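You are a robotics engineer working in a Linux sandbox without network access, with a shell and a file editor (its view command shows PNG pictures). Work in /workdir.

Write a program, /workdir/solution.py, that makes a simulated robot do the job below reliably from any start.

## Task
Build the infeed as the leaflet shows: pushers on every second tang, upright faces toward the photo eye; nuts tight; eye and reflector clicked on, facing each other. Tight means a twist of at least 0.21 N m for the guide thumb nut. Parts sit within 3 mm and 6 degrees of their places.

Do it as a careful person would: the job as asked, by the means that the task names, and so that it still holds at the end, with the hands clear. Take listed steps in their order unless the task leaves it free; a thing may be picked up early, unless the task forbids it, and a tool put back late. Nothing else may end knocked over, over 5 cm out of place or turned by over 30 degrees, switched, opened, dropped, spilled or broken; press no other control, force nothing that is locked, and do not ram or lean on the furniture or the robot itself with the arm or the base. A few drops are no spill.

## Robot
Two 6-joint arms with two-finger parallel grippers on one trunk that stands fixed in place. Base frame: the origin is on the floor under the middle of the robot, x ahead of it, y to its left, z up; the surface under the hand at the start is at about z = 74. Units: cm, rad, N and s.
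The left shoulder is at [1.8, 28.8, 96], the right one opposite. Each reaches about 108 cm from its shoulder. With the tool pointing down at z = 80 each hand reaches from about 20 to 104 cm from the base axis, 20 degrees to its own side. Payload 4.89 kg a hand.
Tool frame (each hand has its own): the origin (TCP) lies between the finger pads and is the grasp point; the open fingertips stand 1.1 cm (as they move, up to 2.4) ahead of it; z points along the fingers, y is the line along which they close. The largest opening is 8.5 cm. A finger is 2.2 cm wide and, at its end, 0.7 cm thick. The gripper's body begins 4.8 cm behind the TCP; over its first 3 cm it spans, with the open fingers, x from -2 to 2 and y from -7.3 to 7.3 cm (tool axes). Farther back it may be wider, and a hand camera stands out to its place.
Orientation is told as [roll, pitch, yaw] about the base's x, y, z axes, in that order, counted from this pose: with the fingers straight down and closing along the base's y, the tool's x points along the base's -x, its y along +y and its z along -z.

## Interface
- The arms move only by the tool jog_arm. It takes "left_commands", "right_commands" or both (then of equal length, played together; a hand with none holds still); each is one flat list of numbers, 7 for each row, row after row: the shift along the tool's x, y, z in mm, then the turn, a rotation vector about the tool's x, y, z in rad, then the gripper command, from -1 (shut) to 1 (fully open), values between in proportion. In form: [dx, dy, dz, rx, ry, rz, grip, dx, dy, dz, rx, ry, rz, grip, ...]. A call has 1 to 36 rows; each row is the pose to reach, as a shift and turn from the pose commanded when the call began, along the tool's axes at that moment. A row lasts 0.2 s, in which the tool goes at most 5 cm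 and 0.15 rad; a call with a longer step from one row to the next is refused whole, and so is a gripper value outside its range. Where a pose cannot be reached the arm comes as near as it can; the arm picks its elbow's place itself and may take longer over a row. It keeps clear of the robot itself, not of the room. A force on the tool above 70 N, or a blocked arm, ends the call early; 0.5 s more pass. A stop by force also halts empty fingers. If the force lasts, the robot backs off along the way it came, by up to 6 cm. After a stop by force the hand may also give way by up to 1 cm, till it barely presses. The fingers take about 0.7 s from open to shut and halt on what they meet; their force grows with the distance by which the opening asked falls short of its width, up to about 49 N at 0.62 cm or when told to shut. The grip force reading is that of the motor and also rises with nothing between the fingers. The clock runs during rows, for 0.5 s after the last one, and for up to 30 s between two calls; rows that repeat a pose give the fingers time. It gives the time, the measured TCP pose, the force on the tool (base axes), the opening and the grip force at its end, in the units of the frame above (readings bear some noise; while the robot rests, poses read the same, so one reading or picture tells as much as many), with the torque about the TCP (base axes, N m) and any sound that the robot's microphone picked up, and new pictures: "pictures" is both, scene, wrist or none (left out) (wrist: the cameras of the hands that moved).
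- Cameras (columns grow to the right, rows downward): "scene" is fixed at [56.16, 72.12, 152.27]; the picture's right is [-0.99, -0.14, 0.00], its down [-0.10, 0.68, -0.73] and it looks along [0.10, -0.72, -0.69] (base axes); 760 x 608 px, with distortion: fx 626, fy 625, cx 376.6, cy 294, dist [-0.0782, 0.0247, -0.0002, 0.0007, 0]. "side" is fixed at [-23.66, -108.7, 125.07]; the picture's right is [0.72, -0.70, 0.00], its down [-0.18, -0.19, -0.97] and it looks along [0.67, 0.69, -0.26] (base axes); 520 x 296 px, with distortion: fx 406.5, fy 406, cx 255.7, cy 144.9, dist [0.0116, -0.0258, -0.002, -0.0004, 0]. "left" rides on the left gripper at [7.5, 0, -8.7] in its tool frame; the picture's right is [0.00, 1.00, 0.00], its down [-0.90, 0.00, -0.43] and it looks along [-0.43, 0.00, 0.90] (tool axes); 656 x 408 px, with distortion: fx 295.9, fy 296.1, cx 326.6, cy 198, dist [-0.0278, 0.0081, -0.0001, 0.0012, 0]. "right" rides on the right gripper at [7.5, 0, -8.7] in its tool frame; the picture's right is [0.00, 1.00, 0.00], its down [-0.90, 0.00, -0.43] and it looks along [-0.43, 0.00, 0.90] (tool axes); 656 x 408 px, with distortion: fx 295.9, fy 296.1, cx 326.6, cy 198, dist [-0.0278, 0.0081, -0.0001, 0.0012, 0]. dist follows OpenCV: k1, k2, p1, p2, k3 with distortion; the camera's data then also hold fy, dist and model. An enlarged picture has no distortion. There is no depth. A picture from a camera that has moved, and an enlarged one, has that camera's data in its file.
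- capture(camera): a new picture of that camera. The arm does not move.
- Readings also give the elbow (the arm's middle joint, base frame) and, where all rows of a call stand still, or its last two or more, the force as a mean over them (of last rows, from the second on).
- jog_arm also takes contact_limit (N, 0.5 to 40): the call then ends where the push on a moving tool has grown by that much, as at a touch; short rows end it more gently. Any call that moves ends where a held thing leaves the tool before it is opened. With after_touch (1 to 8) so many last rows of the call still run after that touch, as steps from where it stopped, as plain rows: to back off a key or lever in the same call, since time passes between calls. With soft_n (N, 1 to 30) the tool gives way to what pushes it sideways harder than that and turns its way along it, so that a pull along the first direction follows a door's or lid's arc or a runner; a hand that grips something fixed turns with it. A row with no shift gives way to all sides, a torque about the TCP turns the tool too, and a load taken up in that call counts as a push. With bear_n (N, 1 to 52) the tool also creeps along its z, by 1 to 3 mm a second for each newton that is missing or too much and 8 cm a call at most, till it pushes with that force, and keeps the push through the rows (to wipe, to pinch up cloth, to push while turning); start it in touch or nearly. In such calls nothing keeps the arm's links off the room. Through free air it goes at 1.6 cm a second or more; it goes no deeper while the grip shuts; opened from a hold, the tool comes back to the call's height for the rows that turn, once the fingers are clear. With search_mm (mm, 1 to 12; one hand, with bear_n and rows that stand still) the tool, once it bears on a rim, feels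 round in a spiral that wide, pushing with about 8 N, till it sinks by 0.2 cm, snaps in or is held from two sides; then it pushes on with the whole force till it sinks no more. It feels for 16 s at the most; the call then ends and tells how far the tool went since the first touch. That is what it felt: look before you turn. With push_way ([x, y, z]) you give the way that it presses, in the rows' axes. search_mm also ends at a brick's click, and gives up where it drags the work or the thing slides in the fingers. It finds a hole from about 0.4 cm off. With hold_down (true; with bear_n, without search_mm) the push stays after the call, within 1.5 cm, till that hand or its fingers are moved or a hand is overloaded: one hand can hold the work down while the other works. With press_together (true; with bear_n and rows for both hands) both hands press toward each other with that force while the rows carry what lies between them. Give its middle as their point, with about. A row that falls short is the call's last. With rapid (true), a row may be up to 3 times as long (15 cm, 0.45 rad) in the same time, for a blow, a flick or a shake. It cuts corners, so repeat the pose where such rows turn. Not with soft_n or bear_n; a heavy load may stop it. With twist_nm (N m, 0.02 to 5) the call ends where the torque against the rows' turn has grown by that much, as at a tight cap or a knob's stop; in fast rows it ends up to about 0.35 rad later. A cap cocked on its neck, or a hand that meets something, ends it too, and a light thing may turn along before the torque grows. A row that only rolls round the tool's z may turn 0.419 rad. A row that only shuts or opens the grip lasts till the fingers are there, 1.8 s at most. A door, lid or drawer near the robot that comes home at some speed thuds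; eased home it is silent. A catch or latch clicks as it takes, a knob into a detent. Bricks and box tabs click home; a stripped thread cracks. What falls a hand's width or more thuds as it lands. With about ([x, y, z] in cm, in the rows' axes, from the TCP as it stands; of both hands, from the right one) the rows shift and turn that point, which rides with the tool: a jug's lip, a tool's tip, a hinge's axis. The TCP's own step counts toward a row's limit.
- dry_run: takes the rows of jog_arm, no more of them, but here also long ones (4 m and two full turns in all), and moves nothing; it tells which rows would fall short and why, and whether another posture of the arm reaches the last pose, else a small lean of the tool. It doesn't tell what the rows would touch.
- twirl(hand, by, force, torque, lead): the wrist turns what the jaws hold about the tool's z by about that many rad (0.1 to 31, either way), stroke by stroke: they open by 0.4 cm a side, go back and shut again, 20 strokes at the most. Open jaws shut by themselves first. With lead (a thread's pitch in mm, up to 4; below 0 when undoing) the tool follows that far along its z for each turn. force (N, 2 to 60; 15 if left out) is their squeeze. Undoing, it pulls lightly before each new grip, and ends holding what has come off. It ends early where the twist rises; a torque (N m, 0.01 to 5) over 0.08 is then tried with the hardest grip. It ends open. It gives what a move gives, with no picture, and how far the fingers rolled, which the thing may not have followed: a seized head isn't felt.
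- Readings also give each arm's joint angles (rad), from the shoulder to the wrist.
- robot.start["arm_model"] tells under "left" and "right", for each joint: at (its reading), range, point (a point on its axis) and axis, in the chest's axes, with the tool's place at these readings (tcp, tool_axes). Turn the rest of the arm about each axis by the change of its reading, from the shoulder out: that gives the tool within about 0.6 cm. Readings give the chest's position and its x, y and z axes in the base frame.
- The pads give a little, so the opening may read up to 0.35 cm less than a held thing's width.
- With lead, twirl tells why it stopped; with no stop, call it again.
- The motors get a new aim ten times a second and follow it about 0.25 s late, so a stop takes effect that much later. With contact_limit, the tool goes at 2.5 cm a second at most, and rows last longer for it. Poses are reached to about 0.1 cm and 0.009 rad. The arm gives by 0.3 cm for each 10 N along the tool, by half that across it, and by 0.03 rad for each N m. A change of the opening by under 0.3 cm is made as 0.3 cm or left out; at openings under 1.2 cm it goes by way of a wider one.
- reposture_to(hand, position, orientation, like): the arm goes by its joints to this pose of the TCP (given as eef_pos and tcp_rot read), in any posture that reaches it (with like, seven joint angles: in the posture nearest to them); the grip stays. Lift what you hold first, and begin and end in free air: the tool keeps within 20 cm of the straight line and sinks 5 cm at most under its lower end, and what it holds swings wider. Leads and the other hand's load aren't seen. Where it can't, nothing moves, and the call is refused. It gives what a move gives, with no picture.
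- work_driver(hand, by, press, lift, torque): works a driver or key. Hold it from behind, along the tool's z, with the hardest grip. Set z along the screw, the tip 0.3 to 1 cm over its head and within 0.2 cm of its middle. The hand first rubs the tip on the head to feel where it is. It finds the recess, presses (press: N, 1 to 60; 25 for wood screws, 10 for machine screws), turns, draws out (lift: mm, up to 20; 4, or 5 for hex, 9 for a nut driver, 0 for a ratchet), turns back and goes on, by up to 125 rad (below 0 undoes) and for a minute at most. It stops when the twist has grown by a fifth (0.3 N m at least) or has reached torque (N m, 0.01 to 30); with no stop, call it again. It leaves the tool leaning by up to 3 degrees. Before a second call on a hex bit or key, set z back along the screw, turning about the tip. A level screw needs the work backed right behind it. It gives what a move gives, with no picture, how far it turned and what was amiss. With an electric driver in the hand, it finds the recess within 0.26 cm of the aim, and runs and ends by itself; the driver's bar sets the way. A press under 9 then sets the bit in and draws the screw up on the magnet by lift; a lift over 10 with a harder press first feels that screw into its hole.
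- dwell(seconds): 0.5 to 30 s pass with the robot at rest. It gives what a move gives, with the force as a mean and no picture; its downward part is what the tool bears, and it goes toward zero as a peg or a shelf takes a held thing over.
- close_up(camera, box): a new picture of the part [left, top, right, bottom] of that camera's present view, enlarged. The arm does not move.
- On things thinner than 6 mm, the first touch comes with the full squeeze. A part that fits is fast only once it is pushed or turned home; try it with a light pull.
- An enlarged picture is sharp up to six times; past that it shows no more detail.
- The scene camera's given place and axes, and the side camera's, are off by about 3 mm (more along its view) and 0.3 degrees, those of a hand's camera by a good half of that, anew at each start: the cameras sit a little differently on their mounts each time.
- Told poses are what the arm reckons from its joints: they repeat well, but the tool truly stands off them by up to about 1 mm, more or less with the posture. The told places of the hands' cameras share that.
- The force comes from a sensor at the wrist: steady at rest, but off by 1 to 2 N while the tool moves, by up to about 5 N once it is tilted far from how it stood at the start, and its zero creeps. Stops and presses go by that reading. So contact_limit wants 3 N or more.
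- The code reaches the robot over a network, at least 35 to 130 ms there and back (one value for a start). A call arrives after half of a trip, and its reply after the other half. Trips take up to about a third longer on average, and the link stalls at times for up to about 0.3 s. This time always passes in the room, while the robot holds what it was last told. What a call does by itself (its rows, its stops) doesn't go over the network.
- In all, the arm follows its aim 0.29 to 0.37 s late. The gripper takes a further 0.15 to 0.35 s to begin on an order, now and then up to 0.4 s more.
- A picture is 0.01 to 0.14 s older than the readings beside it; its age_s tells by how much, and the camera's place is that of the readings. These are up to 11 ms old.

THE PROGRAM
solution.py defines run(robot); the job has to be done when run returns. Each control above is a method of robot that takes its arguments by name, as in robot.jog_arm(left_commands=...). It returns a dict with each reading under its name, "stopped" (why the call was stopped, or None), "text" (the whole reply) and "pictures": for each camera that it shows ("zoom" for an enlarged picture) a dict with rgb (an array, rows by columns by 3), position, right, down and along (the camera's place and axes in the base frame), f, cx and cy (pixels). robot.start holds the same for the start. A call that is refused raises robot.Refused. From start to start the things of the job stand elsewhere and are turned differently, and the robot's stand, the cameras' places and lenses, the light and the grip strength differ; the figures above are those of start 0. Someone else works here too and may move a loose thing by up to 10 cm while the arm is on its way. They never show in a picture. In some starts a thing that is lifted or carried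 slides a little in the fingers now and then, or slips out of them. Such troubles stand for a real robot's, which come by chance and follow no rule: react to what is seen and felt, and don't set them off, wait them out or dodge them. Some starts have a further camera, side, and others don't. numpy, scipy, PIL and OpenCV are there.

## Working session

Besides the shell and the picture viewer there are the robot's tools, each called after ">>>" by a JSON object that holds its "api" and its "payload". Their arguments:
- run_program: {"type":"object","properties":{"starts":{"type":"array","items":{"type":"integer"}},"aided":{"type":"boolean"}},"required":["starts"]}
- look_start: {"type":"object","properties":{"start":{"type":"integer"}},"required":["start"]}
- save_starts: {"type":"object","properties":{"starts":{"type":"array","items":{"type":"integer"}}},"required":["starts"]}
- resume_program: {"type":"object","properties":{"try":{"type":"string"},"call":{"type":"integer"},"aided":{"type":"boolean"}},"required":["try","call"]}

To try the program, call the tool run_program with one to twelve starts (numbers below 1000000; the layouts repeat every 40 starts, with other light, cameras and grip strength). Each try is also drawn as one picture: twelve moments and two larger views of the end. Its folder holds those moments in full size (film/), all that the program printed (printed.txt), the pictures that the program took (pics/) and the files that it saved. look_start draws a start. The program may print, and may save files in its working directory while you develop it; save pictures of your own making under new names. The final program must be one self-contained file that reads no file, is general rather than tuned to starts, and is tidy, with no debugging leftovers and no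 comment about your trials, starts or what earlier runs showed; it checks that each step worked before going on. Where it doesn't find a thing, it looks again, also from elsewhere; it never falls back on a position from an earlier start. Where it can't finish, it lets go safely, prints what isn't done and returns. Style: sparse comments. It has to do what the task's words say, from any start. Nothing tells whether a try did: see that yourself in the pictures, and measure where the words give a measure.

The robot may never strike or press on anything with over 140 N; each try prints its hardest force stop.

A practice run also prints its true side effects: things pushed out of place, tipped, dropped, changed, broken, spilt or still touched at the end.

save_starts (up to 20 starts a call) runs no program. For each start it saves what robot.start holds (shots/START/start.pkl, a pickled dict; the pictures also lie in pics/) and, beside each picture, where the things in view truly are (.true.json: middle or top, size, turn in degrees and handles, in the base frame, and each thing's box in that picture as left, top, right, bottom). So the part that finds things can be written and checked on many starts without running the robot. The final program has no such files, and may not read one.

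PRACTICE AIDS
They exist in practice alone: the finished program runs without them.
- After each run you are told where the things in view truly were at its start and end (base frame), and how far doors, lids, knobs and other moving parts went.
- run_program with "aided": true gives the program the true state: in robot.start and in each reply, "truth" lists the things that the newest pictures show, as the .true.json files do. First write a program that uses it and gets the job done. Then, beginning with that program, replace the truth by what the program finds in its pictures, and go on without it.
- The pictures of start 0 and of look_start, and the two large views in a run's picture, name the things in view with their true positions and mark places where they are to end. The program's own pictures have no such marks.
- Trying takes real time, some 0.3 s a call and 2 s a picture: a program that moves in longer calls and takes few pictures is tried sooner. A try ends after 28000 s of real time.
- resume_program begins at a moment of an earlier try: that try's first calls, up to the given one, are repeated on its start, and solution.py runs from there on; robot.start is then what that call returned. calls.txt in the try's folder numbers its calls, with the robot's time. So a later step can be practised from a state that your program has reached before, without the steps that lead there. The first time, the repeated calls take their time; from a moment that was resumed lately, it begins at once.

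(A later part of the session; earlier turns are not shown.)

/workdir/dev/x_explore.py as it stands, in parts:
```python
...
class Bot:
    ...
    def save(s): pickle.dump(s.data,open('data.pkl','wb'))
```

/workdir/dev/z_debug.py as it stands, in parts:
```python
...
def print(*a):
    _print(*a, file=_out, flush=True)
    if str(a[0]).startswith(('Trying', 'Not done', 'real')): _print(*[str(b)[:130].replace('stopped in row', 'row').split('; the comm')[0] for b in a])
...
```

>>> {"api": "run_program", "payload": {"starts": [109,110,111,112,113,114]}}

```text
start 109: the program ran to its end; ended at 1700 s after 544 calls; force stops 0; side effects: none; picture: runs/035_start109/film.png
truly, at the start (base frame, cm): chain pusher middle [57.3, 18.6, 76.3], turned 30.0 degrees; chain pusher middle [55.4, 0.6, 76.3], turned 165.0 degrees; chain pusher middle [86.6, 1.6, 76.3], turned -25.0 degrees; chain pusher middle [57.8, -21.6, 76.3], turned 59.0 degrees; wear strip middle [76.8, 14.6, 74.6], turned -10.0 degrees; side guide middle [77.0, -26.0, 75.0], turned 8.0 degrees; wear strip middle [68.5, 31.6, 74.6], turned 22.0 degrees; side guide middle [90.7, -34.0, 75.0], turned 173.0 degrees; guide thumb nut middle [86.4, -4.8, 75.6], turned 17.0 degrees; guide thumb nut middle [62.8, -34.0, 75.6], turned -8.0 degrees; guide thumb nut middle [64.1, -1.5, 75.6], turned -59.0 degrees; guide thumb nut middle [59.8, -15.8, 75.6], turned 132.0 degrees; photo eye middle [73.3, -41.0, 75.2], turned -72.0 degrees; reflector middle [52.2, -34.0, 75.1], turned -49.0 degrees
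truly, at the end (base frame, cm): chain pusher middle [74.0, 0.5, 80.5], turned -90.0 degrees; chain pusher middle [74.0, -14.8, 80.5], turned -90.0 degrees; chain pusher middle [74.0, 8.2, 80.5], turned -90.0 degrees; chain pusher middle [74.0, -7.1, 80.5], turned -90.0 degrees; wear strip middle [70.5, -3.3, 79.1], turned 90.0 degrees; side guide middle [70.8, -3.3, 80.7], turned -90.0 degrees; wear strip middle [77.5, -3.3, 79.1], turned 90.0 degrees; side guide middle [77.3, -3.2, 80.7], turned 90.0 degrees; guide thumb nut middle [70.5, 5.2, 81.7], turned -73.0 degrees; guide thumb nut middle [77.5, -11.8, 81.7], turned -93.0 degrees; guide thumb nut middle [77.5, 5.2, 81.7], turned 124.0 degrees; guide thumb nut middle [70.5, -11.8, 81.7], turned 101.0 degrees; photo eye middle [78.2, -19.5, 81.5], turned -90.0 degrees; reflector middle [70.2, -19.5, 81.5], turned -90.0 degrees
Trying again: the right arm was stopped on its way: stopped in row 8 (right hand): the held thing left the tool; the commanded pose is now the measured one
Trying again: the right arm was stopped on its way: stopped in row 17 (right hand): the held thing left the tool; the commanded pose is now the measured one
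Trying again: the wear strip is not between the fingers
Trying again: the left arm was stopped on its way: stopped in row 7 (left hand): the held thing left the tool; the commanded pose is now the measured one
Trying again: the left arm was stopped on its way: stopped in row 11 (left hand): the held thing left the tool; the commanded pose is now the measured one

start 110: the program ran to its end; ended at 1274 s after 355 calls; force stops 0; side effects: none; picture: runs/035_start110/film.png
truly, at the start (base frame, cm): chain pusher middle [65.0, 3.6, 76.3], turned -74.0 degrees; chain pusher middle [55.8, 5.4, 76.3], turned 153.0 degrees; chain pusher middle [63.0, 9.4, 76.3], turned -140.0 degrees; chain pusher middle [82.5, -1.3, 76.3], turned -50.0 degrees; wear strip middle [73.2, 18.4, 74.6], turned -16.0 degrees; side guide middle [89.5, -44.8, 75.0], turned -20.0 degrees; wear strip middle [81.0, 36.2, 74.6], turned -178.0 degrees; side guide middle [54.9, -23.2, 75.0], turned -79.0 degrees; guide thumb nut middle [67.4, -44.3, 75.6], turned 126.0 degrees; guide thumb nut middle [73.3, -25.9, 75.6], turned 36.0 degrees; guide thumb nut middle [52.6, 18.0, 75.6], turned -147.0 degrees; guide thumb nut middle [64.0, -6.6, 75.6], turned -41.0 degrees; photo eye middle [80.4, -25.2, 75.2], turned -72.0 degrees; reflector middle [79.4, -31.7, 75.1], turned 98.0 degrees
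truly, at the end (base frame, cm): chain pusher middle [74.0, -14.8, 80.5], turned -90.0 degrees; chain pusher middle [74.0, -7.2, 80.5], turned -90.0 degrees; chain pusher middle [74.0, 0.5, 80.5], turned -91.0 degrees; wear strip middle [70.5, -3.3, 79.1], turned 90.0 degrees; side guide middle [70.8, -3.3, 80.7], turned -90.0 degrees; wear strip middle [77.5, -3.4, 79.1], turned -90.0 degrees; side guide middle [77.3, -3.4, 80.7], turned 90.0 degrees; guide thumb nut middle [70.5, -11.8, 81.7], turned -145.0 degrees; guide thumb nut middle [77.5, -11.8, 81.7], turned -50.0 degrees; guide thumb nut middle [70.5, 5.2, 81.7], turned 127.0 degrees; guide thumb nut middle [77.5, 5.2, 81.7], turned -45.0 degrees; photo eye middle [78.2, -19.5, 81.5], turned -90.0 degrees; reflector middle [70.2, -19.5, 81.5], turned -90.0 degrees

start 111: the program ran to its end; ended at 1364 s after 419 calls; force stops 0; side effects: none; picture: runs/035_start111/film.png
truly, at the start (base frame, cm): chain pusher middle [67.8, 18.0, 76.3], turned -71.0 degrees; chain pusher middle [94.4, 17.0, 76.3], turned 22.0 degrees; chain pusher middle [74.2, 5.8, 76.3], turned 105.0 degrees; chain pusher middle [66.3, -17.2, 76.3], turned 2.0 degrees; wear strip middle [85.1, 23.1, 74.6], turned -3.0 degrees; side guide middle [76.4, -23.2, 75.0], turned 0.0 degrees; wear strip middle [77.0, 42.3, 74.6], turned 115.0 degrees; side guide middle [73.4, -33.8, 75.0], turned 0.0 degrees; guide thumb nut middle [61.9, -2.8, 75.6], turned -148.0 degrees; guide thumb nut middle [71.8, -1.6, 75.6], turned -165.0 degrees; guide thumb nut middle [67.2, 3.3, 75.6], turned -105.0 degrees; guide thumb nut middle [58.7, -11.2, 75.6], turned 92.0 degrees; photo eye middle [95.8, -41.5, 75.2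], turned -60.0 degrees; reflector middle [75.1, -17.4, 75.1], turned -135.0 degrees
truly, at the end (base frame, cm): chain pusher middle [84.0, -2.1, 80.5], turned -90.0 degrees; chain pusher middle [84.0, 13.2, 80.5], turned -90.0 degrees; chain pusher middle [84.0, -9.8, 80.5], turned -90.0 degrees; chain pusher middle [84.0, 5.5, 80.5], turned -90.0 degrees; wear strip middle [87.6, 1.7, 79.1], turned -90.0 degrees; side guide middle [87.3, 1.7, 80.7], turned 90.0 degrees; wear strip middle [80.5, 1.7, 79.1], turned -90.0 degrees; side guide middle [80.7, 1.7, 80.7], turned -90.0 degrees; guide thumb nut middle [87.5, 10.2, 81.7], turned 37.0 degrees; guide thumb nut middle [80.5, -6.8, 81.7], turned -164.0 degrees; guide thumb nut middle [80.5, 10.2, 81.7], turned 166.0 degrees; guide thumb nut middle [87.5, -6.8, 81.7], turned 0.0 degrees; photo eye middle [88.2, -14.5, 81.5], turned -90.0 degrees; reflector middle [80.2, -14.5, 81.5], turned -90.0 degrees
Trying again: the right arm was stopped on its way: stopped in row 8 (right hand): the held thing left the tool; the commanded pose is now the measured one
Trying again: the right arm was stopped on its way: stopped in row 7 (right hand): the held thing left the tool; the commanded pose is now the measured one

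start 112: the program ran to its end; ended at 1278 s after 365 calls; force stops 0; side effects: none; picture: runs/035_start112/film.png
truly, at the start (base frame, cm): chain pusher middle [60.5, 40.3, 76.3], turned 97.0 degrees; chain pusher middle [69.9, 15.3, 76.3], turned -142.0 degrees; chain pusher middle [64.1, 0.9, 76.3], turned -78.0 degrees; chain pusher middle [77.6, -9.3, 76.3], turned 96.0 degrees; wear strip middle [75.9, 31.9, 74.6], turned 2.0 degrees; side guide middle [97.1, -25.9, 75.0], turned 82.0 degrees; wear strip middle [75.3, 53.2, 74.6], turned -19.0 degrees; side guide middle [75.1, -22.7, 75.0], turned 0.0 degrees; guide thumb nut middle [60.5, -28.1, 75.6], turned 35.0 degrees; guide thumb nut middle [61.9, -6.8, 75.6], turned 19.0 degrees; guide thumb nut middle [59.0, -14.2, 75.6], turned 168.0 degrees; guide thumb nut middle [68.1, -6.9, 75.6], turned -168.0 degrees; photo eye middle [84.4, -14.9, 75.2], turned -54.0 degrees; reflector middle [70.0, 7.6, 75.1], turned -12.0 degrees
truly, at the end (base frame, cm): chain pusher middle [79.0, 15.5, 80.5], turned -90.0 degrees; chain pusher middle [79.0, 23.1, 80.5], turned -90.0 degrees; chain pusher middle [79.0, 7.8, 80.5], turned -90.0 degrees; chain pusher middle [79.0, 0.2, 80.5], turned -90.0 degrees; wear strip middle [75.5, 11.7, 79.1], turned -90.0 degrees; side guide middle [82.3, 11.7, 80.7], turned 90.0 degrees; wear strip middle [82.6, 11.7, 79.1], turned -90.0 degrees; side guide middle [75.7, 11.6, 80.7], turned -90.0 degrees; guide thumb nut middle [75.5, 3.2, 81.7], turned 113.0 degrees; guide thumb nut middle [82.5, 3.2, 81.7], turned -69.0 degrees; guide thumb nut middle [75.5, 20.2, 81.7], turned 82.0 degrees; guide thumb nut middle [82.5, 20.2, 81.7], turned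 107.0 degrees; photo eye middle [83.2, -4.5, 81.5], turned -90.0 degrees; reflector middle [75.2, -4.5, 81.5], turned -90.0 degrees
Trying again: the left arm was stopped on its way: stopped in row 16 (left hand): the held thing left the tool; the commanded pose is now the measured one

start 113: the program ran to its end; ended at 1233 s after 340 calls; force stops 0; side effects: none; picture: runs/035_start113/film.png
truly, at the start (base frame, cm): chain pusher middle [71.5, 5.7, 76.3], turned -70.0 degrees; chain pusher middle [63.5, 13.1, 76.3], turned -128.0 degrees; chain pusher middle [61.4, -7.3, 76.3], turned -105.0 degrees; chain pusher middle [66.4, -4.4, 76.3], turned 56.0 degrees; wear strip middle [83.2, 17.2, 74.6], turned 18.0 degrees; side guide middle [72.8, -25.1, 75.0], turned -12.0 degrees; wear strip middle [89.9, 35.7, 74.6], turned -28.0 degrees; side guide middle [83.0, -38.1, 75.0], turned -10.0 degrees; guide thumb nut middle [72.8, 0.6, 75.6], turned 45.0 degrees; guide thumb nut middle [73.6, -6.8, 75.6], turned -3.0 degrees; guide thumb nut middle [65.0, 20.7, 75.6], turned -80.0 degrees; guide thumb nut middle [96.2, -13.6, 75.6], turned -50.0 degrees; photo eye middle [63.3, -37.0, 75.2], turned 114.0 degrees; reflector middle [94.1, -52.2, 75.1], turned -155.0 degrees
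truly, at the end (base frame, cm): chain pusher middle [84.0, -14.8, 80.5], turned -90.0 degrees; chain pusher middle [84.0, 8.1, 80.5], turned -90.0 degrees; chain pusher middle [84.0, -7.1, 80.5], turned -90.0 degrees; chain pusher middle [84.0, 0.4, 80.5], turned -90.0 degrees; wear strip middle [87.5, -3.3, 79.1], turned 90.0 degrees; side guide middle [80.7, -3.3, 80.7], turned -90.0 degrees; wear strip middle [80.5, -3.3, 79.1], turned 90.0 degrees; side guide middle [87.2, -3.3, 80.7], turned 90.0 degrees; guide thumb nut middle [87.5, -11.8, 81.7], turned -42.0 degrees; guide thumb nut middle [80.5, -11.8, 81.7], turned 87.0 degrees; guide thumb nut middle [80.5, 5.2, 81.7], turned -168.0 degrees; guide thumb nut middle [87.5, 5.2, 81.7], turned -43.0 degrees; photo eye middle [88.2, -19.5, 81.5], turned -90.0 degrees; reflector middle [80.2, -19.5, 81.5], turned -90.0 degrees

start 114: the program ran to its end; ended at 1338 s after 381 calls; force stops 0; side effects: none; picture: runs/035_start114/film.png
truly, at the start (base frame, cm): chain pusher middle [59.8, 24.9, 76.3], turned 39.0 degrees; chain pusher middle [51.0, -1.3, 76.3], turned 132.0 degrees; chain pusher middle [62.3, 15.3, 76.3], turned 14.0 degrees; chain pusher middle [56.9, -7.4, 76.3], turned -2.0 degrees; wear strip middle [70.5, 31.1, 74.6], turned -1.0 degrees; side guide middle [69.3, -12.6, 75.0], turned -3.0 degrees; wear strip middle [66.0, 45.1, 74.6], turned 7.0 degrees; side guide middle [67.9, -19.6, 75.0], turned 5.0 degrees; guide thumb nut middle [60.6, -2.6, 75.6], turned 142.0 degrees; guide thumb nut middle [65.1, 23.8, 75.6], turned 118.0 degrees; guide thumb nut middle [57.7, 10.4, 75.6], turned -22.0 degrees; guide thumb nut middle [82.7, 1.6, 75.6], turned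 -93.0 degrees; photo eye middle [63.0, -27.1, 75.2], turned 47.0 degrees; reflector middle [86.4, -32.8, 75.1], turned 76.0 degrees
truly, at the end (base frame, cm): chain pusher middle [74.0, 7.8, 80.5], turned -90.0 degrees; chain pusher middle [74.0, 0.2, 80.5], turned -90.0 degrees; chain pusher middle [74.0, 15.5, 80.5], turned -90.0 degrees; chain pusher middle [74.0, 23.1, 80.5], turned -90.0 degrees; wear strip middle [70.5, 11.6, 79.1], turned 90.0 degrees; side guide middle [70.7, 11.7, 80.7], turned -90.0 degrees; wear strip middle [77.5, 11.7, 79.1], turned 90.0 degrees; side guide middle [77.3, 11.6, 80.7], turned 90.0 degrees; guide thumb nut middle [77.5, 3.2, 81.7], turned 56.0 degrees; guide thumb nut middle [70.5, 20.2, 81.7], turned 119.0 degrees; guide thumb nut middle [70.5, 3.2, 81.7], turned -115.0 degrees; guide thumb nut middle [77.5, 20.2, 81.7], turned -4.0 degrees; photo eye middle [78.2, -4.5, 81.5], turned -90.0 degrees; reflector middle [70.2, -4.5, 81.5], turned -90.0 degrees
Trying again: the right arm was stopped on its way: stopped in row 12 (right hand): the held thing left the tool; the commanded pose is now the measured one
```

View /workdir/runs/035_start110/film.png

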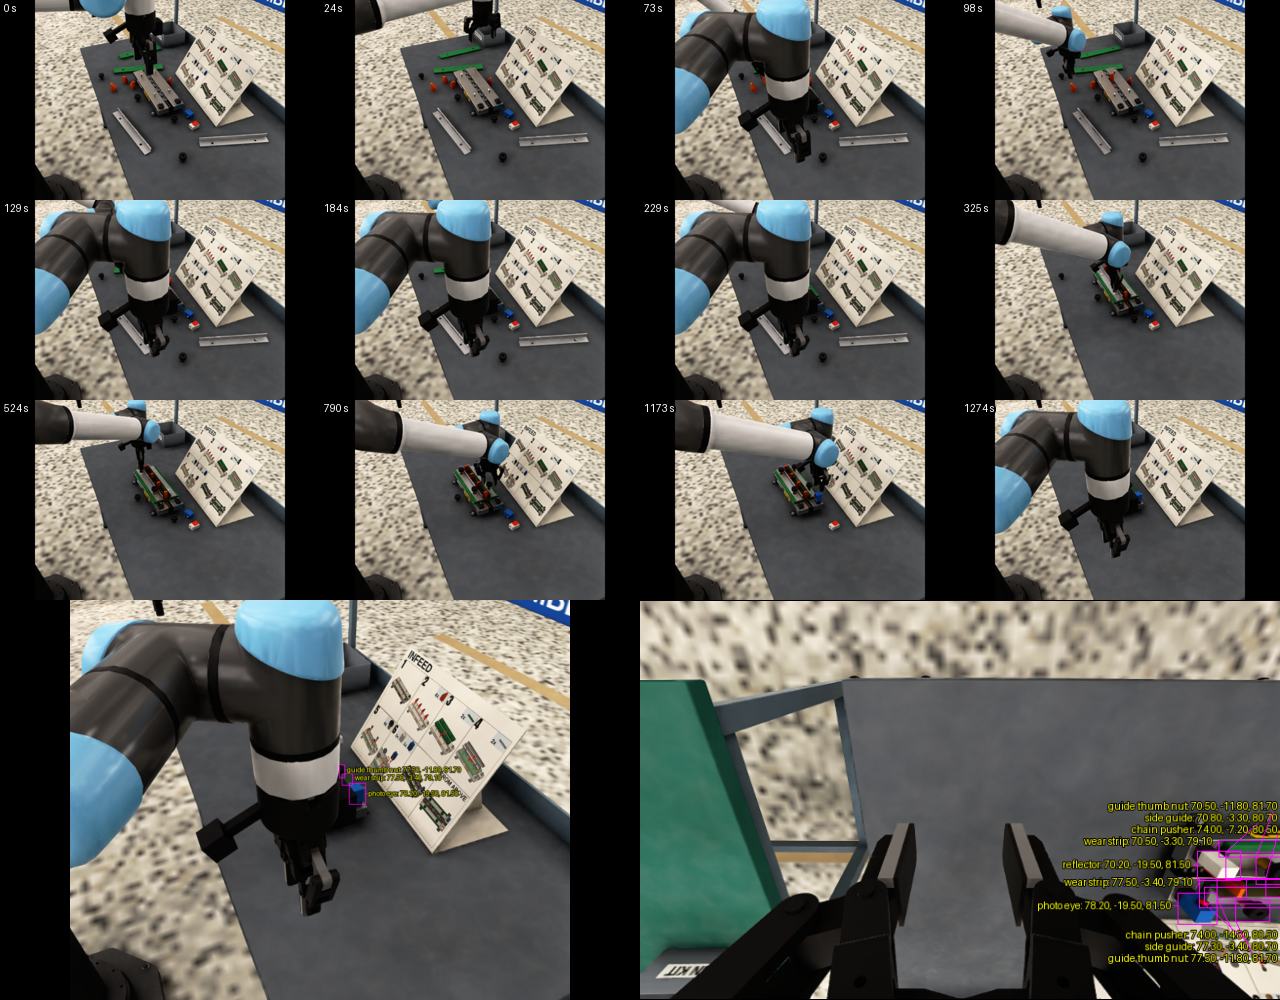

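```bash
cd /workdir && ls runs/035_start110 runs/035_start110/film && for s in 109 110 111 112 113 114; do echo "== $s"; cat runs/035_start$s/printed.txt | cut -c1-200; done; cp solution.py bak/final_035.py; md5sum solution.py
```

```text
runs/035_start110:
calls.txt
film
film.png
pics
printed.txt
solution.py

runs/035_start110/film:
00_0s.png
01_24s.png
02_73s.png
03_98s.png
04_129s.png
05_184s.png
06_229s.png
07_325s.png
08_524s.png
09_790s.png
10_1173s.png
11_1274s.png
== 109
Trying again: the right arm was stopped on its way: stopped in row 8 (right hand): the held thing left the tool; the commanded pose is now the measured one
Trying again: the right arm was stopped on its way: stopped in row 17 (right hand): the held thing left the tool; the commanded pose is now the measured one
Trying again: the wear strip is not between the fingers
Trying again: the left arm was stopped on its way: stopped in row 7 (left hand): the held thing left the tool; the commanded pose is now the measured one
Trying again: the left arm was stopped on its way: stopped in row 11 (left hand): the held thing left the tool; the commanded pose is now the measured one
== 110
== 111
Trying again: the right arm was stopped on its way: stopped in row 8 (right hand): the held thing left the tool; the commanded pose is now the measured one
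Trying again: the right arm was stopped on its way: stopped in row 7 (right hand): the held thing left the tool; the commanded pose is now the measured one
== 112
Trying again: the left arm was stopped on its way: stopped in row 16 (left hand): the held thing left the tool; the commanded pose is now the measured one
== 113
== 114
Trying again: the right arm was stopped on its way: stopped in row 12 (right hand): the held thing left the tool; the commanded pose is now the measured one
e6f3ceb91f17f0757a815d264abbbd2b  solution.py
```

```bash
cd /workdir && ls runs/035_start110/pics | grep png | tail -14 && tail -25 runs/035_start110/calls.txt | cut -c1-160
```

```text
359_right.png
360_zoom.png
363_zoom.png
372_left.png
373_zoom.png
376_zoom.png
386_right.png
387_zoom.png
390_zoom.png
393_zoom.png
395_zoom.png
396_right.png
402_right.png
403_zoom.png
331 1227.9 s jog_arm
332 1230.4 s jog_arm
333 1231.9 s jog_arm
334 1233.3 s jog_arm
335 1238.3 s jog_arm
336 1242.6 s jog_arm
337 1242.7 s capture
338 1242.8 s close_up
339 1246.5 s jog_arm
340 1250.3 s jog_arm
341 1250.4 s close_up
342 1252.0 s jog_arm
343 1256.2 s jog_arm
344 1256.2 s close_up
345 1258.8 s jog_arm
346 1258.9 s close_up
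347 1259.0 s capture
348 1260.2 s jog_arm
349 1262.8 s jog_arm
350 1266.5 s jog_arm
351 1269.1 s jog_arm
352 1270.5 s jog_arm
353 1270.6 s capture
354 1270.7 s close_up
355 1274.1 s jog_arm
```

```bash
cd /workdir && python - <<'E'
from PIL import Image
fs=['386_right','387_zoom','396_right','402_right','403_zoom','372_left']
ims=[Image.open(f'runs/035_start110/pics/{f}.png').convert('RGB') for f in fs]
W,H=560,380
S=Image.new('RGB',(W*3,H*2))
for i,m in enumerate(ims):
    m.thumbnail((W,H)); S.paste(m,((i%3)*W,(i//3)*H))
S.save('tmp/a.png')
E
```

```text
(no output)
```

View /workdir/tmp/a.png

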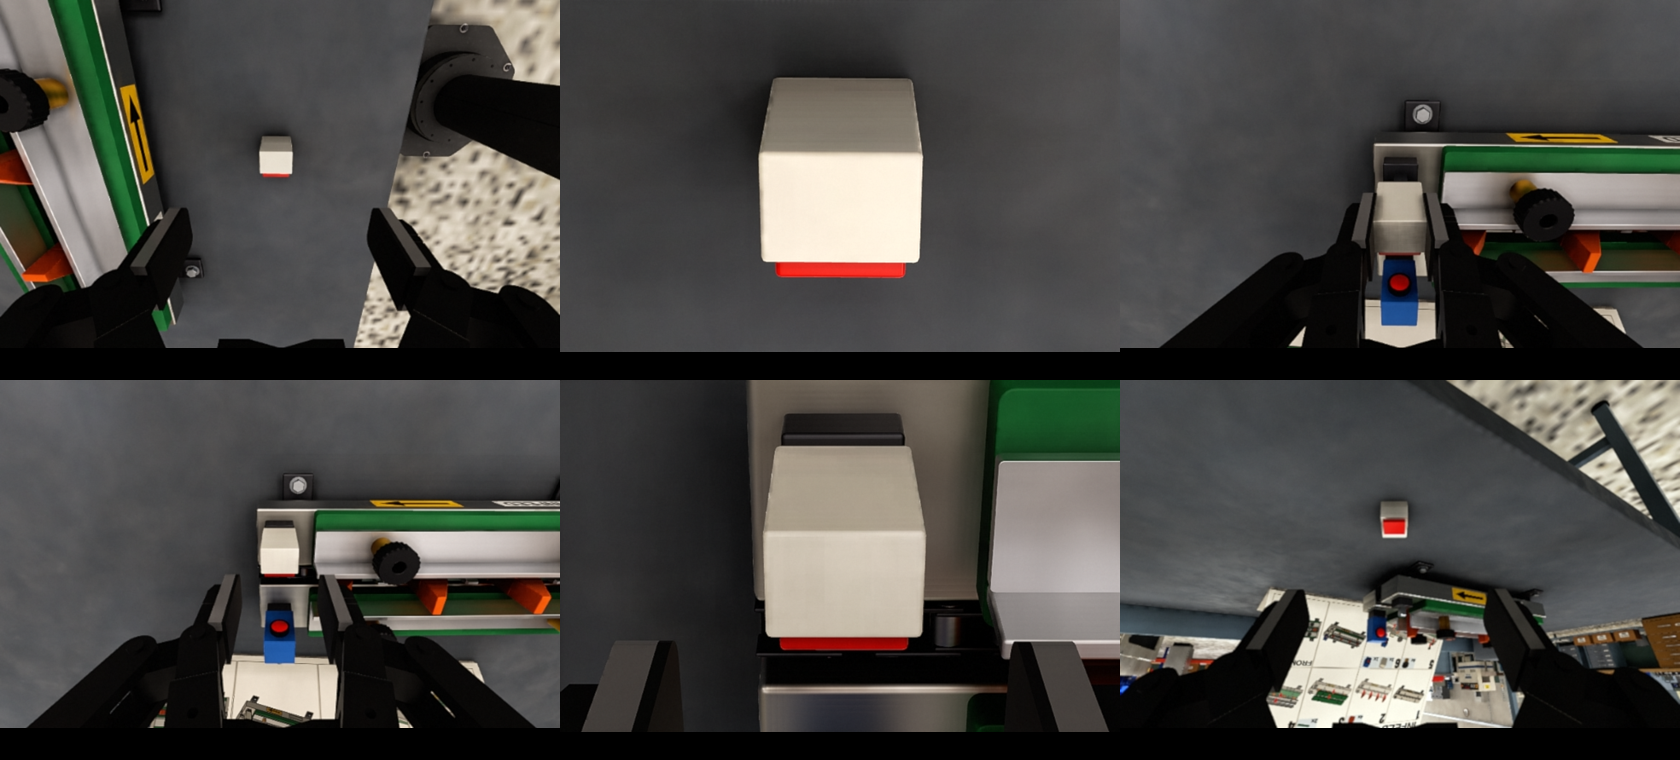

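```bash
cd /workdir && python - <<'E'
from PIL import Image
import glob,json,os
fs=sorted(f for f in glob.glob('runs/035_start110/pics/*.png') if 'zoom' not in f)
sel=[]
for f in fs:
    n=int(os.path.basename(f)[:3])
    if 230<n<360: sel.append(f)
print([os.path.basename(f) for f in sel])
sel=sel[-12:]
W,H=492,306
S=Image.new('RGB',(W*3,H*4))
for i,f in enumerate(sel):
    m=Image.open(f).convert('RGB'); m.thumbnail((W,H)); S.paste(m,((i%3)*W,(i//3)*H))
S.save('tmp/a.png')
E
```

```text
['238_right.png', '241_right.png', '251_right.png', '266_right.png', '269_right.png', '279_right.png', '292_right.png', '297_left.png', '307_left.png', '320_left.png', '324_right.png', '338_right.png', '349_right.png', '356_right.png', '359_right.png']
```

View /workdir/tmp/a.png

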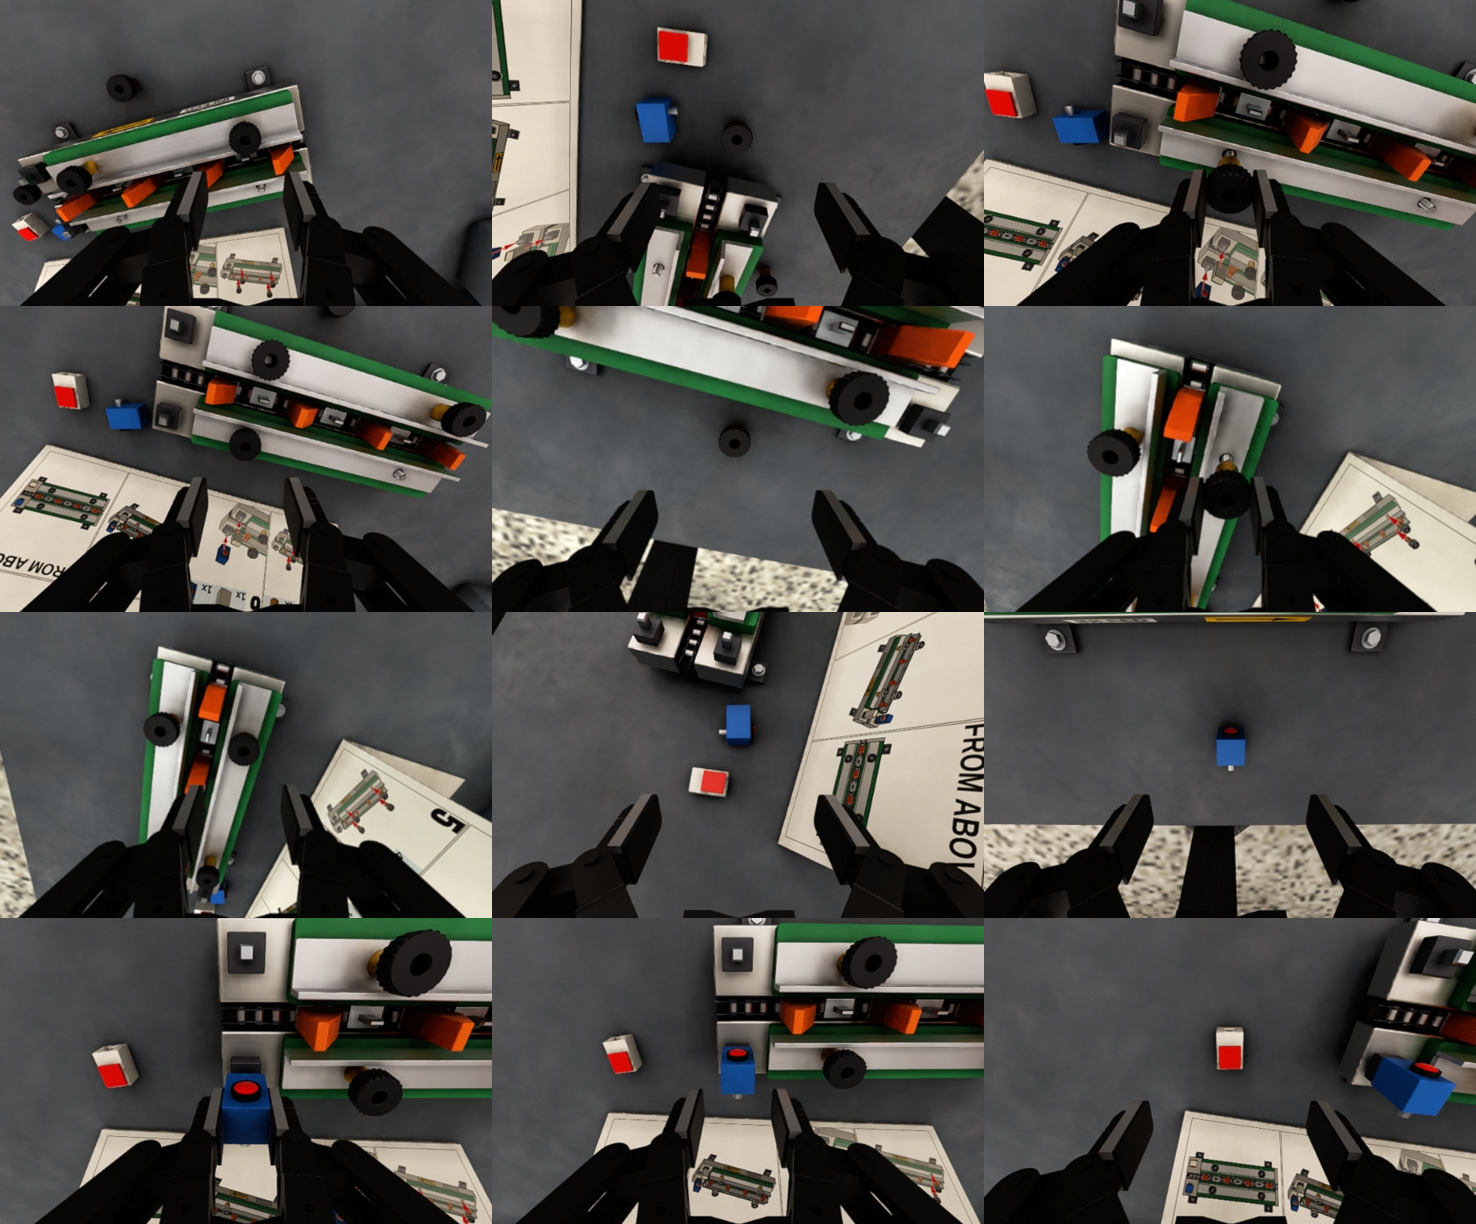

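>>> {"api": "run_program", "payload": {"starts": [115,116,117,118,119,120]}}

```text
start 115: the program ran to its end; ended at 1310 s after 379 calls; force stops 0; side effects: none; picture: runs/036_start115/film.png
truly, at the start (base frame, cm): chain pusher middle [62.6, 14.1, 76.3], turned -88.0 degrees; chain pusher middle [56.9, 17.0, 76.3], turned 27.0 degrees; chain pusher middle [50.5, 2.5, 76.3], turned 168.0 degrees; chain pusher middle [53.9, 9.8, 76.3], turned -171.0 degrees; wear strip middle [75.6, 25.1, 74.6], turned 10.0 degrees; side guide middle [65.2, -21.7, 75.0], turned -13.0 degrees; wear strip middle [77.0, 44.7, 74.6], turned 142.0 degrees; side guide middle [86.3, -32.5, 75.0], turned 177.0 degrees; guide thumb nut middle [61.9, 1.7, 75.6], turned -49.0 degrees; guide thumb nut middle [87.5, 11.0, 75.6], turned -24.0 degrees; guide thumb nut middle [69.6, -29.5, 75.6], turned -94.0 degrees; guide thumb nut middle [56.4, -4.5, 75.6], turned 141.0 degrees; photo eye middle [76.8, -38.2, 75.2], turned -19.0 degrees; reflector middle [98.3, -13.7, 75.1], turned 62.0 degrees
truly, at the end (base frame, cm): chain pusher middle [74.0, 10.5, 80.5], turned -90.0 degrees; chain pusher middle [74.0, 2.9, 80.5], turned -90.0 degrees; chain pusher middle [74.0, 18.1, 80.5], turned -90.0 degrees; chain pusher middle [74.0, -4.8, 80.5], turned -90.0 degrees; wear strip middle [70.5, 6.7, 79.1], turned -90.0 degrees; side guide middle [77.3, 6.7, 80.7], turned 90.0 degrees; wear strip middle [77.6, 6.7, 79.1], turned 90.0 degrees; side guide middle [70.7, 6.7, 80.7], turned -90.0 degrees; guide thumb nut middle [70.5, 15.2, 81.7], turned -47.0 degrees; guide thumb nut middle [77.5, 15.2, 81.7], turned -19.0 degrees; guide thumb nut middle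 [77.5, -1.8, 81.7], turned 178.0 degrees; guide thumb nut middle [70.5, -1.8, 81.7], turned -125.0 degrees; photo eye middle [78.2, -9.5, 81.5], turned -90.0 degrees; reflector middle [70.2, -9.5, 81.5], turned -90.0 degrees

start 116: the program ran to its end; ended at 1285 s after 385 calls; force stops 0; side effects: none; picture: runs/036_start116/film.png
truly, at the start (base frame, cm): chain pusher middle [52.5, 32.2, 76.3], turned 169.0 degrees; chain pusher middle [52.0, 14.2, 76.3], turned 171.0 degrees; chain pusher middle [64.7, 15.1, 76.3], turned -101.0 degrees; chain pusher middle [65.6, 9.1, 76.3], turned -175.0 degrees; wear strip middle [72.7, 35.6, 74.6], turned -4.0 degrees; side guide middle [62.9, -5.4, 75.0], turned 3.0 degrees; wear strip middle [74.5, 48.5, 74.6], turned 160.0 degrees; side guide middle [73.2, -12.1, 75.0], turned 0.0 degrees; guide thumb nut middle [61.4, 3.4, 75.6], turned 23.0 degrees; guide thumb nut middle [59.9, 10.7, 75.6], turned 101.0 degrees; guide thumb nut middle [64.1, -23.4, 75.6], turned -123.0 degrees; guide thumb nut middle [60.2, -17.9, 75.6], turned -103.0 degrees; photo eye middle [89.6, -20.3, 75.2], turned -41.0 degrees; reflector middle [85.0, -3.7, 75.1], turned 180.0 degrees
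truly, at the end (base frame, cm): chain pusher middle [74.0, 28.1, 80.5], turned -90.0 degrees; chain pusher middle [74.0, 20.5, 80.5], turned -90.0 degrees; chain pusher middle [74.0, 12.8, 80.5], turned -90.0 degrees; chain pusher middle [74.0, 5.2, 80.5], turned -90.0 degrees; wear strip middle [70.5, 16.7, 79.1], turned 90.0 degrees; side guide middle [70.8, 16.7, 80.7], turned -90.0 degrees; wear strip middle [77.5, 16.7, 79.1], turned 90.0 degrees; side guide middle [77.3, 16.6, 80.7], turned 90.0 degrees; guide thumb nut middle [77.5, 25.2, 81.7], turned -63.0 degrees; guide thumb nut middle [70.5, 8.2, 81.7], turned 12.0 degrees; guide thumb nut middle [70.5, 25.2, 81.7], turned 150.0 degrees; guide thumb nut middle [77.5, 8.2, 81.7], turned 169.0 degrees; photo eye middle [78.2, 0.5, 81.5], turned -90.0 degrees; reflector middle [70.2, 0.5, 81.5], turned -90.0 degrees

start 117: the program ran to its end; ended at 1445 s after 433 calls; force stops 0; side effects: none; picture: runs/036_start117/film.png
truly, at the start (base frame, cm): chain pusher middle [65.0, 18.5, 76.3], turned 143.0 degrees; chain pusher middle [55.5, -1.3, 76.3], turned 70.0 degrees; chain pusher middle [64.6, -2.7, 76.3], turned -161.0 degrees; chain pusher middle [67.4, -18.3, 76.3], turned -65.0 degrees; wear strip middle [77.2, 8.8, 74.6], turned -13.0 degrees; side guide middle [67.8, -28.4, 75.0], turned 0.0 degrees; wear strip middle [71.3, 27.6, 74.6], turned 3.0 degrees; side guide middle [69.7, -40.0, 75.0], turned 5.0 degrees; guide thumb nut middle [61.9, -48.4, 75.6], turned 138.0 degrees; guide thumb nut middle [61.3, -8.9, 75.6], turned -15.0 degrees; guide thumb nut middle [90.2, -10.2, 75.6], turned -41.0 degrees; guide thumb nut middle [90.9, -36.2, 75.6], turned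 -93.0 degrees; photo eye middle [88.0, -30.4, 75.2], turned -134.0 degrees; reflector middle [81.3, -53.0, 75.1], turned -153.0 degrees
truly, at the end (base frame, cm): chain pusher middle [79.0, -4.5, 80.5], turned -90.0 degrees; chain pusher middle [79.0, 3.1, 80.5], turned -90.0 degrees; chain pusher middle [79.0, -19.8, 80.5], turned -90.0 degrees; chain pusher middle [79.0, -12.1, 80.5], turned -90.0 degrees; wear strip middle [82.5, -8.3, 79.1], turned 90.0 degrees; side guide middle [75.8, -8.3, 80.7], turned -90.0 degrees; wear strip middle [75.5, -8.3, 79.1], turned 90.0 degrees; side guide middle [82.3, -8.4, 80.7], turned 90.0 degrees; guide thumb nut middle [75.5, 0.2, 81.7], turned -134.0 degrees; guide thumb nut middle [75.5, -16.8, 81.7], turned 78.0 degrees; guide thumb nut middle [82.5, 0.2, 81.7], turned -129.0 degrees; guide thumb nut middle [82.5, -16.8, 81.7], turned 174.0 degrees; photo eye middle [83.2, -24.5, 81.5], turned -90.0 degrees; reflector middle [75.2, -24.5, 81.5], turned -90.0 degrees
Trying again: the right arm was stopped on its way: stopped in row 14 (right hand): the held thing left the tool; the commanded pose is now the measured one
Trying again: the thumb nut is no longer where it was

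start 118: the program ran to its end; ended at 1280 s after 375 calls; force stops 0; side effects: none; picture: runs/036_start118/film.png
truly, at the start (base frame, cm): chain pusher middle [59.3, 41.5, 76.3], turned -178.0 degrees; chain pusher middle [64.5, 28.7, 76.3], turned -155.0 degrees; chain pusher middle [71.3, 20.5, 76.3], turned 83.0 degrees; chain pusher middle [64.7, 17.1, 76.3], turned 46.0 degrees; wear strip middle [75.8, 37.9, 74.6], turned 3.0 degrees; side guide middle [67.5, -7.5, 75.0], turned 1.0 degrees; wear strip middle [69.7, 51.4, 74.6], turned -158.0 degrees; side guide middle [79.2, -36.0, 75.0], turned 1.0 degrees; guide thumb nut middle [80.0, -16.9, 75.6], turned 141.0 degrees; guide thumb nut middle [58.0, 23.3, 75.6], turned -103.0 degrees; guide thumb nut middle [60.7, 11.9, 75.6], turned -72.0 degrees; guide thumb nut middle [57.0, -14.6, 75.6], turned 93.0 degrees; photo eye middle [92.1, -17.8, 75.2], turned -150.0 degrees; reflector middle [69.6, -15.2, 75.1], turned 152.0 degrees
truly, at the end (base frame, cm): chain pusher middle [79.0, 5.2, 80.5], turned -90.0 degrees; chain pusher middle [79.0, 20.5, 80.5], turned -90.0 degrees; chain pusher middle [79.0, 28.1, 80.5], turned -90.0 degrees; chain pusher middle [79.0, 12.9, 80.5], turned -90.0 degrees; wear strip middle [75.5, 16.7, 79.1], turned -90.0 degrees; side guide middle [82.3, 16.6, 80.7], turned 90.0 degrees; wear strip middle [82.5, 16.6, 79.1], turned -90.0 degrees; side guide middle [75.8, 16.6, 80.7], turned -90.0 degrees; guide thumb nut middle [75.5, 25.2, 81.7], turned 55.0 degrees; guide thumb nut middle [75.5, 8.2, 81.7], turned 172.0 degrees; guide thumb nut middle [82.5, 25.2, 81.7], turned -166.0 degrees; guide thumb nut middle [82.5, 8.2, 81.7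], turned 3.0 degrees; photo eye middle [83.2, 0.5, 81.5], turned -90.0 degrees; reflector middle [75.2, 0.5, 81.5], turned -90.0 degrees
Trying again: the right arm was stopped on its way: stopped in row 7 (right hand): the held thing left the tool; the commanded pose is now the measured one

start 119: the program ran to its end; ended at 1442 s after 425 calls; force stops 0; side effects: none; picture: runs/036_start119/film.png
truly, at the start (base frame, cm): chain pusher middle [56.1, 29.5, 76.3], turned 27.0 degrees; chain pusher middle [49.5, 10.3, 76.3], turned -80.0 degrees; chain pusher middle [55.6, 2.7, 76.3], turned 175.0 degrees; chain pusher middle [58.4, -6.8, 76.3], turned 119.0 degrees; wear strip middle [70.5, 42.5, 74.6], turned -1.0 degrees; side guide middle [77.5, -6.7, 75.0], turned -178.0 degrees; wear strip middle [71.3, 52.4, 74.6], turned 172.0 degrees; side guide middle [84.8, -15.6, 75.0], turned 15.0 degrees; guide thumb nut middle [62.0, 19.8, 75.6], turned -9.0 degrees; guide thumb nut middle [58.0, -12.7, 75.6], turned -82.0 degrees; guide thumb nut middle [63.9, 14.7, 75.6], turned -163.0 degrees; guide thumb nut middle [54.2, 12.8, 75.6], turned -15.0 degrees; photo eye middle [65.4, -16.5, 75.2], turned -111.0 degrees; reflector middle [65.2, 6.9, 75.1], turned -84.0 degrees
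truly, at the end (base frame, cm): chain pusher middle [74.0, 12.8, 80.5], turned -90.0 degrees; chain pusher middle [74.0, 5.3, 80.5], turned -90.0 degrees; chain pusher middle [74.0, 28.1, 80.5], turned -90.0 degrees; chain pusher middle [74.0, 20.5, 80.5], turned -90.0 degrees; wear strip middle [70.5, 16.7, 79.1], turned 90.0 degrees; side guide middle [77.2, 16.6, 80.7], turned 90.0 degrees; wear strip middle [77.5, 16.7, 79.1], turned 90.0 degrees; side guide middle [70.7, 16.6, 80.7], turned -90.0 degrees; guide thumb nut middle [70.5, 25.2, 81.7], turned -5.0 degrees; guide thumb nut middle [77.5, 25.2, 81.7], turned -169.0 degrees; guide thumb nut middle [77.5, 8.2, 81.7], turned 110.0 degrees; guide thumb nut middle [70.5, 8.2, 81.7], turned -97.0 degrees; photo eye middle [78.2, 0.5, 81.5], turned -90.0 degrees; reflector middle [70.2, 0.5, 81.5], turned -90.0 degrees
Trying again: the left arm was stopped on its way: stopped in row 9 (left hand): the held thing left the tool; the commanded pose is now the measured one
Trying again: the pusher has slid between the fingers
Trying again: the left arm was stopped on its way: stopped in row 5 (left hand): the held thing left the tool; the commanded pose is now the measured one
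Trying again: the thumb nut is not between the fingers

start 120: the program ran to its end; ended at 1396 s after 394 calls; force stops 0; side effects: none; picture: runs/036_start120/film.png
truly, at the start (base frame, cm): chain pusher middle [62.6, -3.7, 76.3], turned 34.0 degrees; chain pusher middle [57.1, 7.7, 76.3], turned 16.0 degrees; chain pusher middle [61.2, -15.4, 76.3], turned 132.0 degrees; chain pusher middle [58.4, -9.0, 76.3], turned 151.0 degrees; wear strip middle [70.2, 20.1, 74.6], turned -11.0 degrees; side guide middle [73.1, -23.5, 75.0], turned 166.0 degrees; wear strip middle [77.7, 31.3, 74.6], turned 173.0 degrees; side guide middle [65.4, -31.5, 75.0], turned -1.0 degrees; guide thumb nut middle [62.5, 1.8, 75.6], turned -24.0 degrees; guide thumb nut middle [91.3, -33.7, 75.6], turned 9.0 degrees; guide thumb nut middle [56.1, -38.4, 75.6], turned 169.0 degrees; guide thumb nut middle [54.0, -22.1, 75.6], turned 52.0 degrees; photo eye middle [73.0, -52.1, 75.2], turned -130.0 degrees; reflector middle [77.5, -41.4, 75.1], turned 175.0 degrees
truly, at the end (base frame, cm): chain pusher middle [74.0, 0.5, 80.5], turned -90.0 degrees; chain pusher middle [74.0, -14.8, 80.5], turned -90.0 degrees; chain pusher middle [74.0, 8.1, 80.5], turned -90.0 degrees; chain pusher middle [74.0, -7.1, 80.5], turned -90.0 degrees; wear strip middle [77.5, -3.3, 79.1], turned 90.0 degrees; side guide middle [70.8, -3.3, 80.7], turned -90.0 degrees; wear strip middle [70.4, -3.3, 79.1], turned -90.0 degrees; side guide middle [77.3, -3.4, 80.7], turned 90.0 degrees; guide thumb nut middle [77.5, 5.2, 81.7], turned -112.0 degrees; guide thumb nut middle [70.5, -11.8, 81.7], turned 97.0 degrees; guide thumb nut middle [77.5, -11.8, 81.7], turned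 84.0 degrees; guide thumb nut middle [70.5, 5.2, 81.7], turned -30.0 degrees; photo eye middle [78.2, -19.5, 81.5], turned -90.0 degrees; reflector middle [70.2, -19.5, 81.5], turned -90.0 degrees
Trying again: the right arm was stopped on its way: stopped in row 6 (right hand): the held thing left the tool; the commanded pose is now the measured one
Trying again: the right arm was stopped on its way: stopped in row 6 (right hand): the held thing left the tool; the commanded pose is now the measured one
Trying again: the left arm was stopped on its way: stopped in row 7 (left hand): the held thing left the tool; the commanded pose is now the measured one
```

```bash
cd /workdir && md5sum solution.py runs/035_start109/solution.py runs/036_start120/solution.py && grep -nE "open\(|pickle|truth|imwrite|\.save\(|debug|TODO|sleep|start ?[0-9]|trial" solution.py; echo ---; grep -n "print(" solution.py; echo ---; grep -nE "^\s*#|  # " solution.py | cut -c1-150; echo ---; python -m pyflakes solution.py 2>&1 | head; for s in 115 116 117 118 119 120; do echo "== $s"; cut -c1-120 runs/036_start$s/printed.txt; done
```

```text
e6f3ceb91f17f0757a815d264abbbd2b  solution.py
e6f3ceb91f17f0757a815d264abbbd2b  runs/035_start109/solution.py
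e6f3ceb91f17f0757a815d264abbbd2b  runs/036_start120/solution.py
---
1893:            print("Trying again:", trouble)
1966:                print("Trying again:", trouble)
1987:        print(f"Not done: {reason}. Still to fit: {listed}.")
---
22:# ---------------------------------------------------------------- geometry
83:# ---------------------------------------------------------------- shapes
182:# ---------------------------------------------------------------- the kit
183:# Conveyor frame: origin on the deck at the middle tang, x toward the photo eye, y toward the eye's side.
184:# Part frames: origin under the socket or between the holes, z up as built, x the way the part faces.
193:ON_EDGES, EDGE_SPAN = unit(np.array([0, -1.68, 2.62])), 3.65  # a side guide that lies like a roof
337:# ---------------------------------------------------------------- arm kinematics
380:# ---------------------------------------------------------------- fitting shapes to pictures
591:# ---------------------------------------------------------------- finding things
1048:# ---------------------------------------------------------------- the arms
1173:# ---------------------------------------------------------------- planning grasps
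1486:# ---------------------------------------------------------------- the job
1503:    # ---- moving
1563:    # ---- looking
1699:    # ---- handling
1898:    # ---- the order of work
---
python3.13: No module named pyflakes
== 115
== 116
== 117
Trying again: the right arm was stopped on its way: stopped in row 14 (right hand): the held thing left the tool; the co
Trying again: the thumb nut is no longer where it was
== 118
Trying again: the right arm was stopped on its way: stopped in row 7 (right hand): the held thing left the tool; the com
== 119
Trying again: the left arm was stopped on its way: stopped in row 9 (left hand): the held thing left the tool; the comma
Trying again: the pusher has slid between the fingers
Trying again: the left arm was stopped on its way: stopped in row 5 (left hand): the held thing left the tool; the comma
Trying again: the thumb nut is not between the fingers
== 120
Trying again: the right arm was stopped on its way: stopped in row 6 (right hand): the held thing left the tool; the com
Trying again: the right arm was stopped on its way: stopped in row 6 (right hand): the held thing left the tool; the com
Trying again: the left arm was stopped on its way: stopped in row 7 (left hand): the held thing left the tool; the comma
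```

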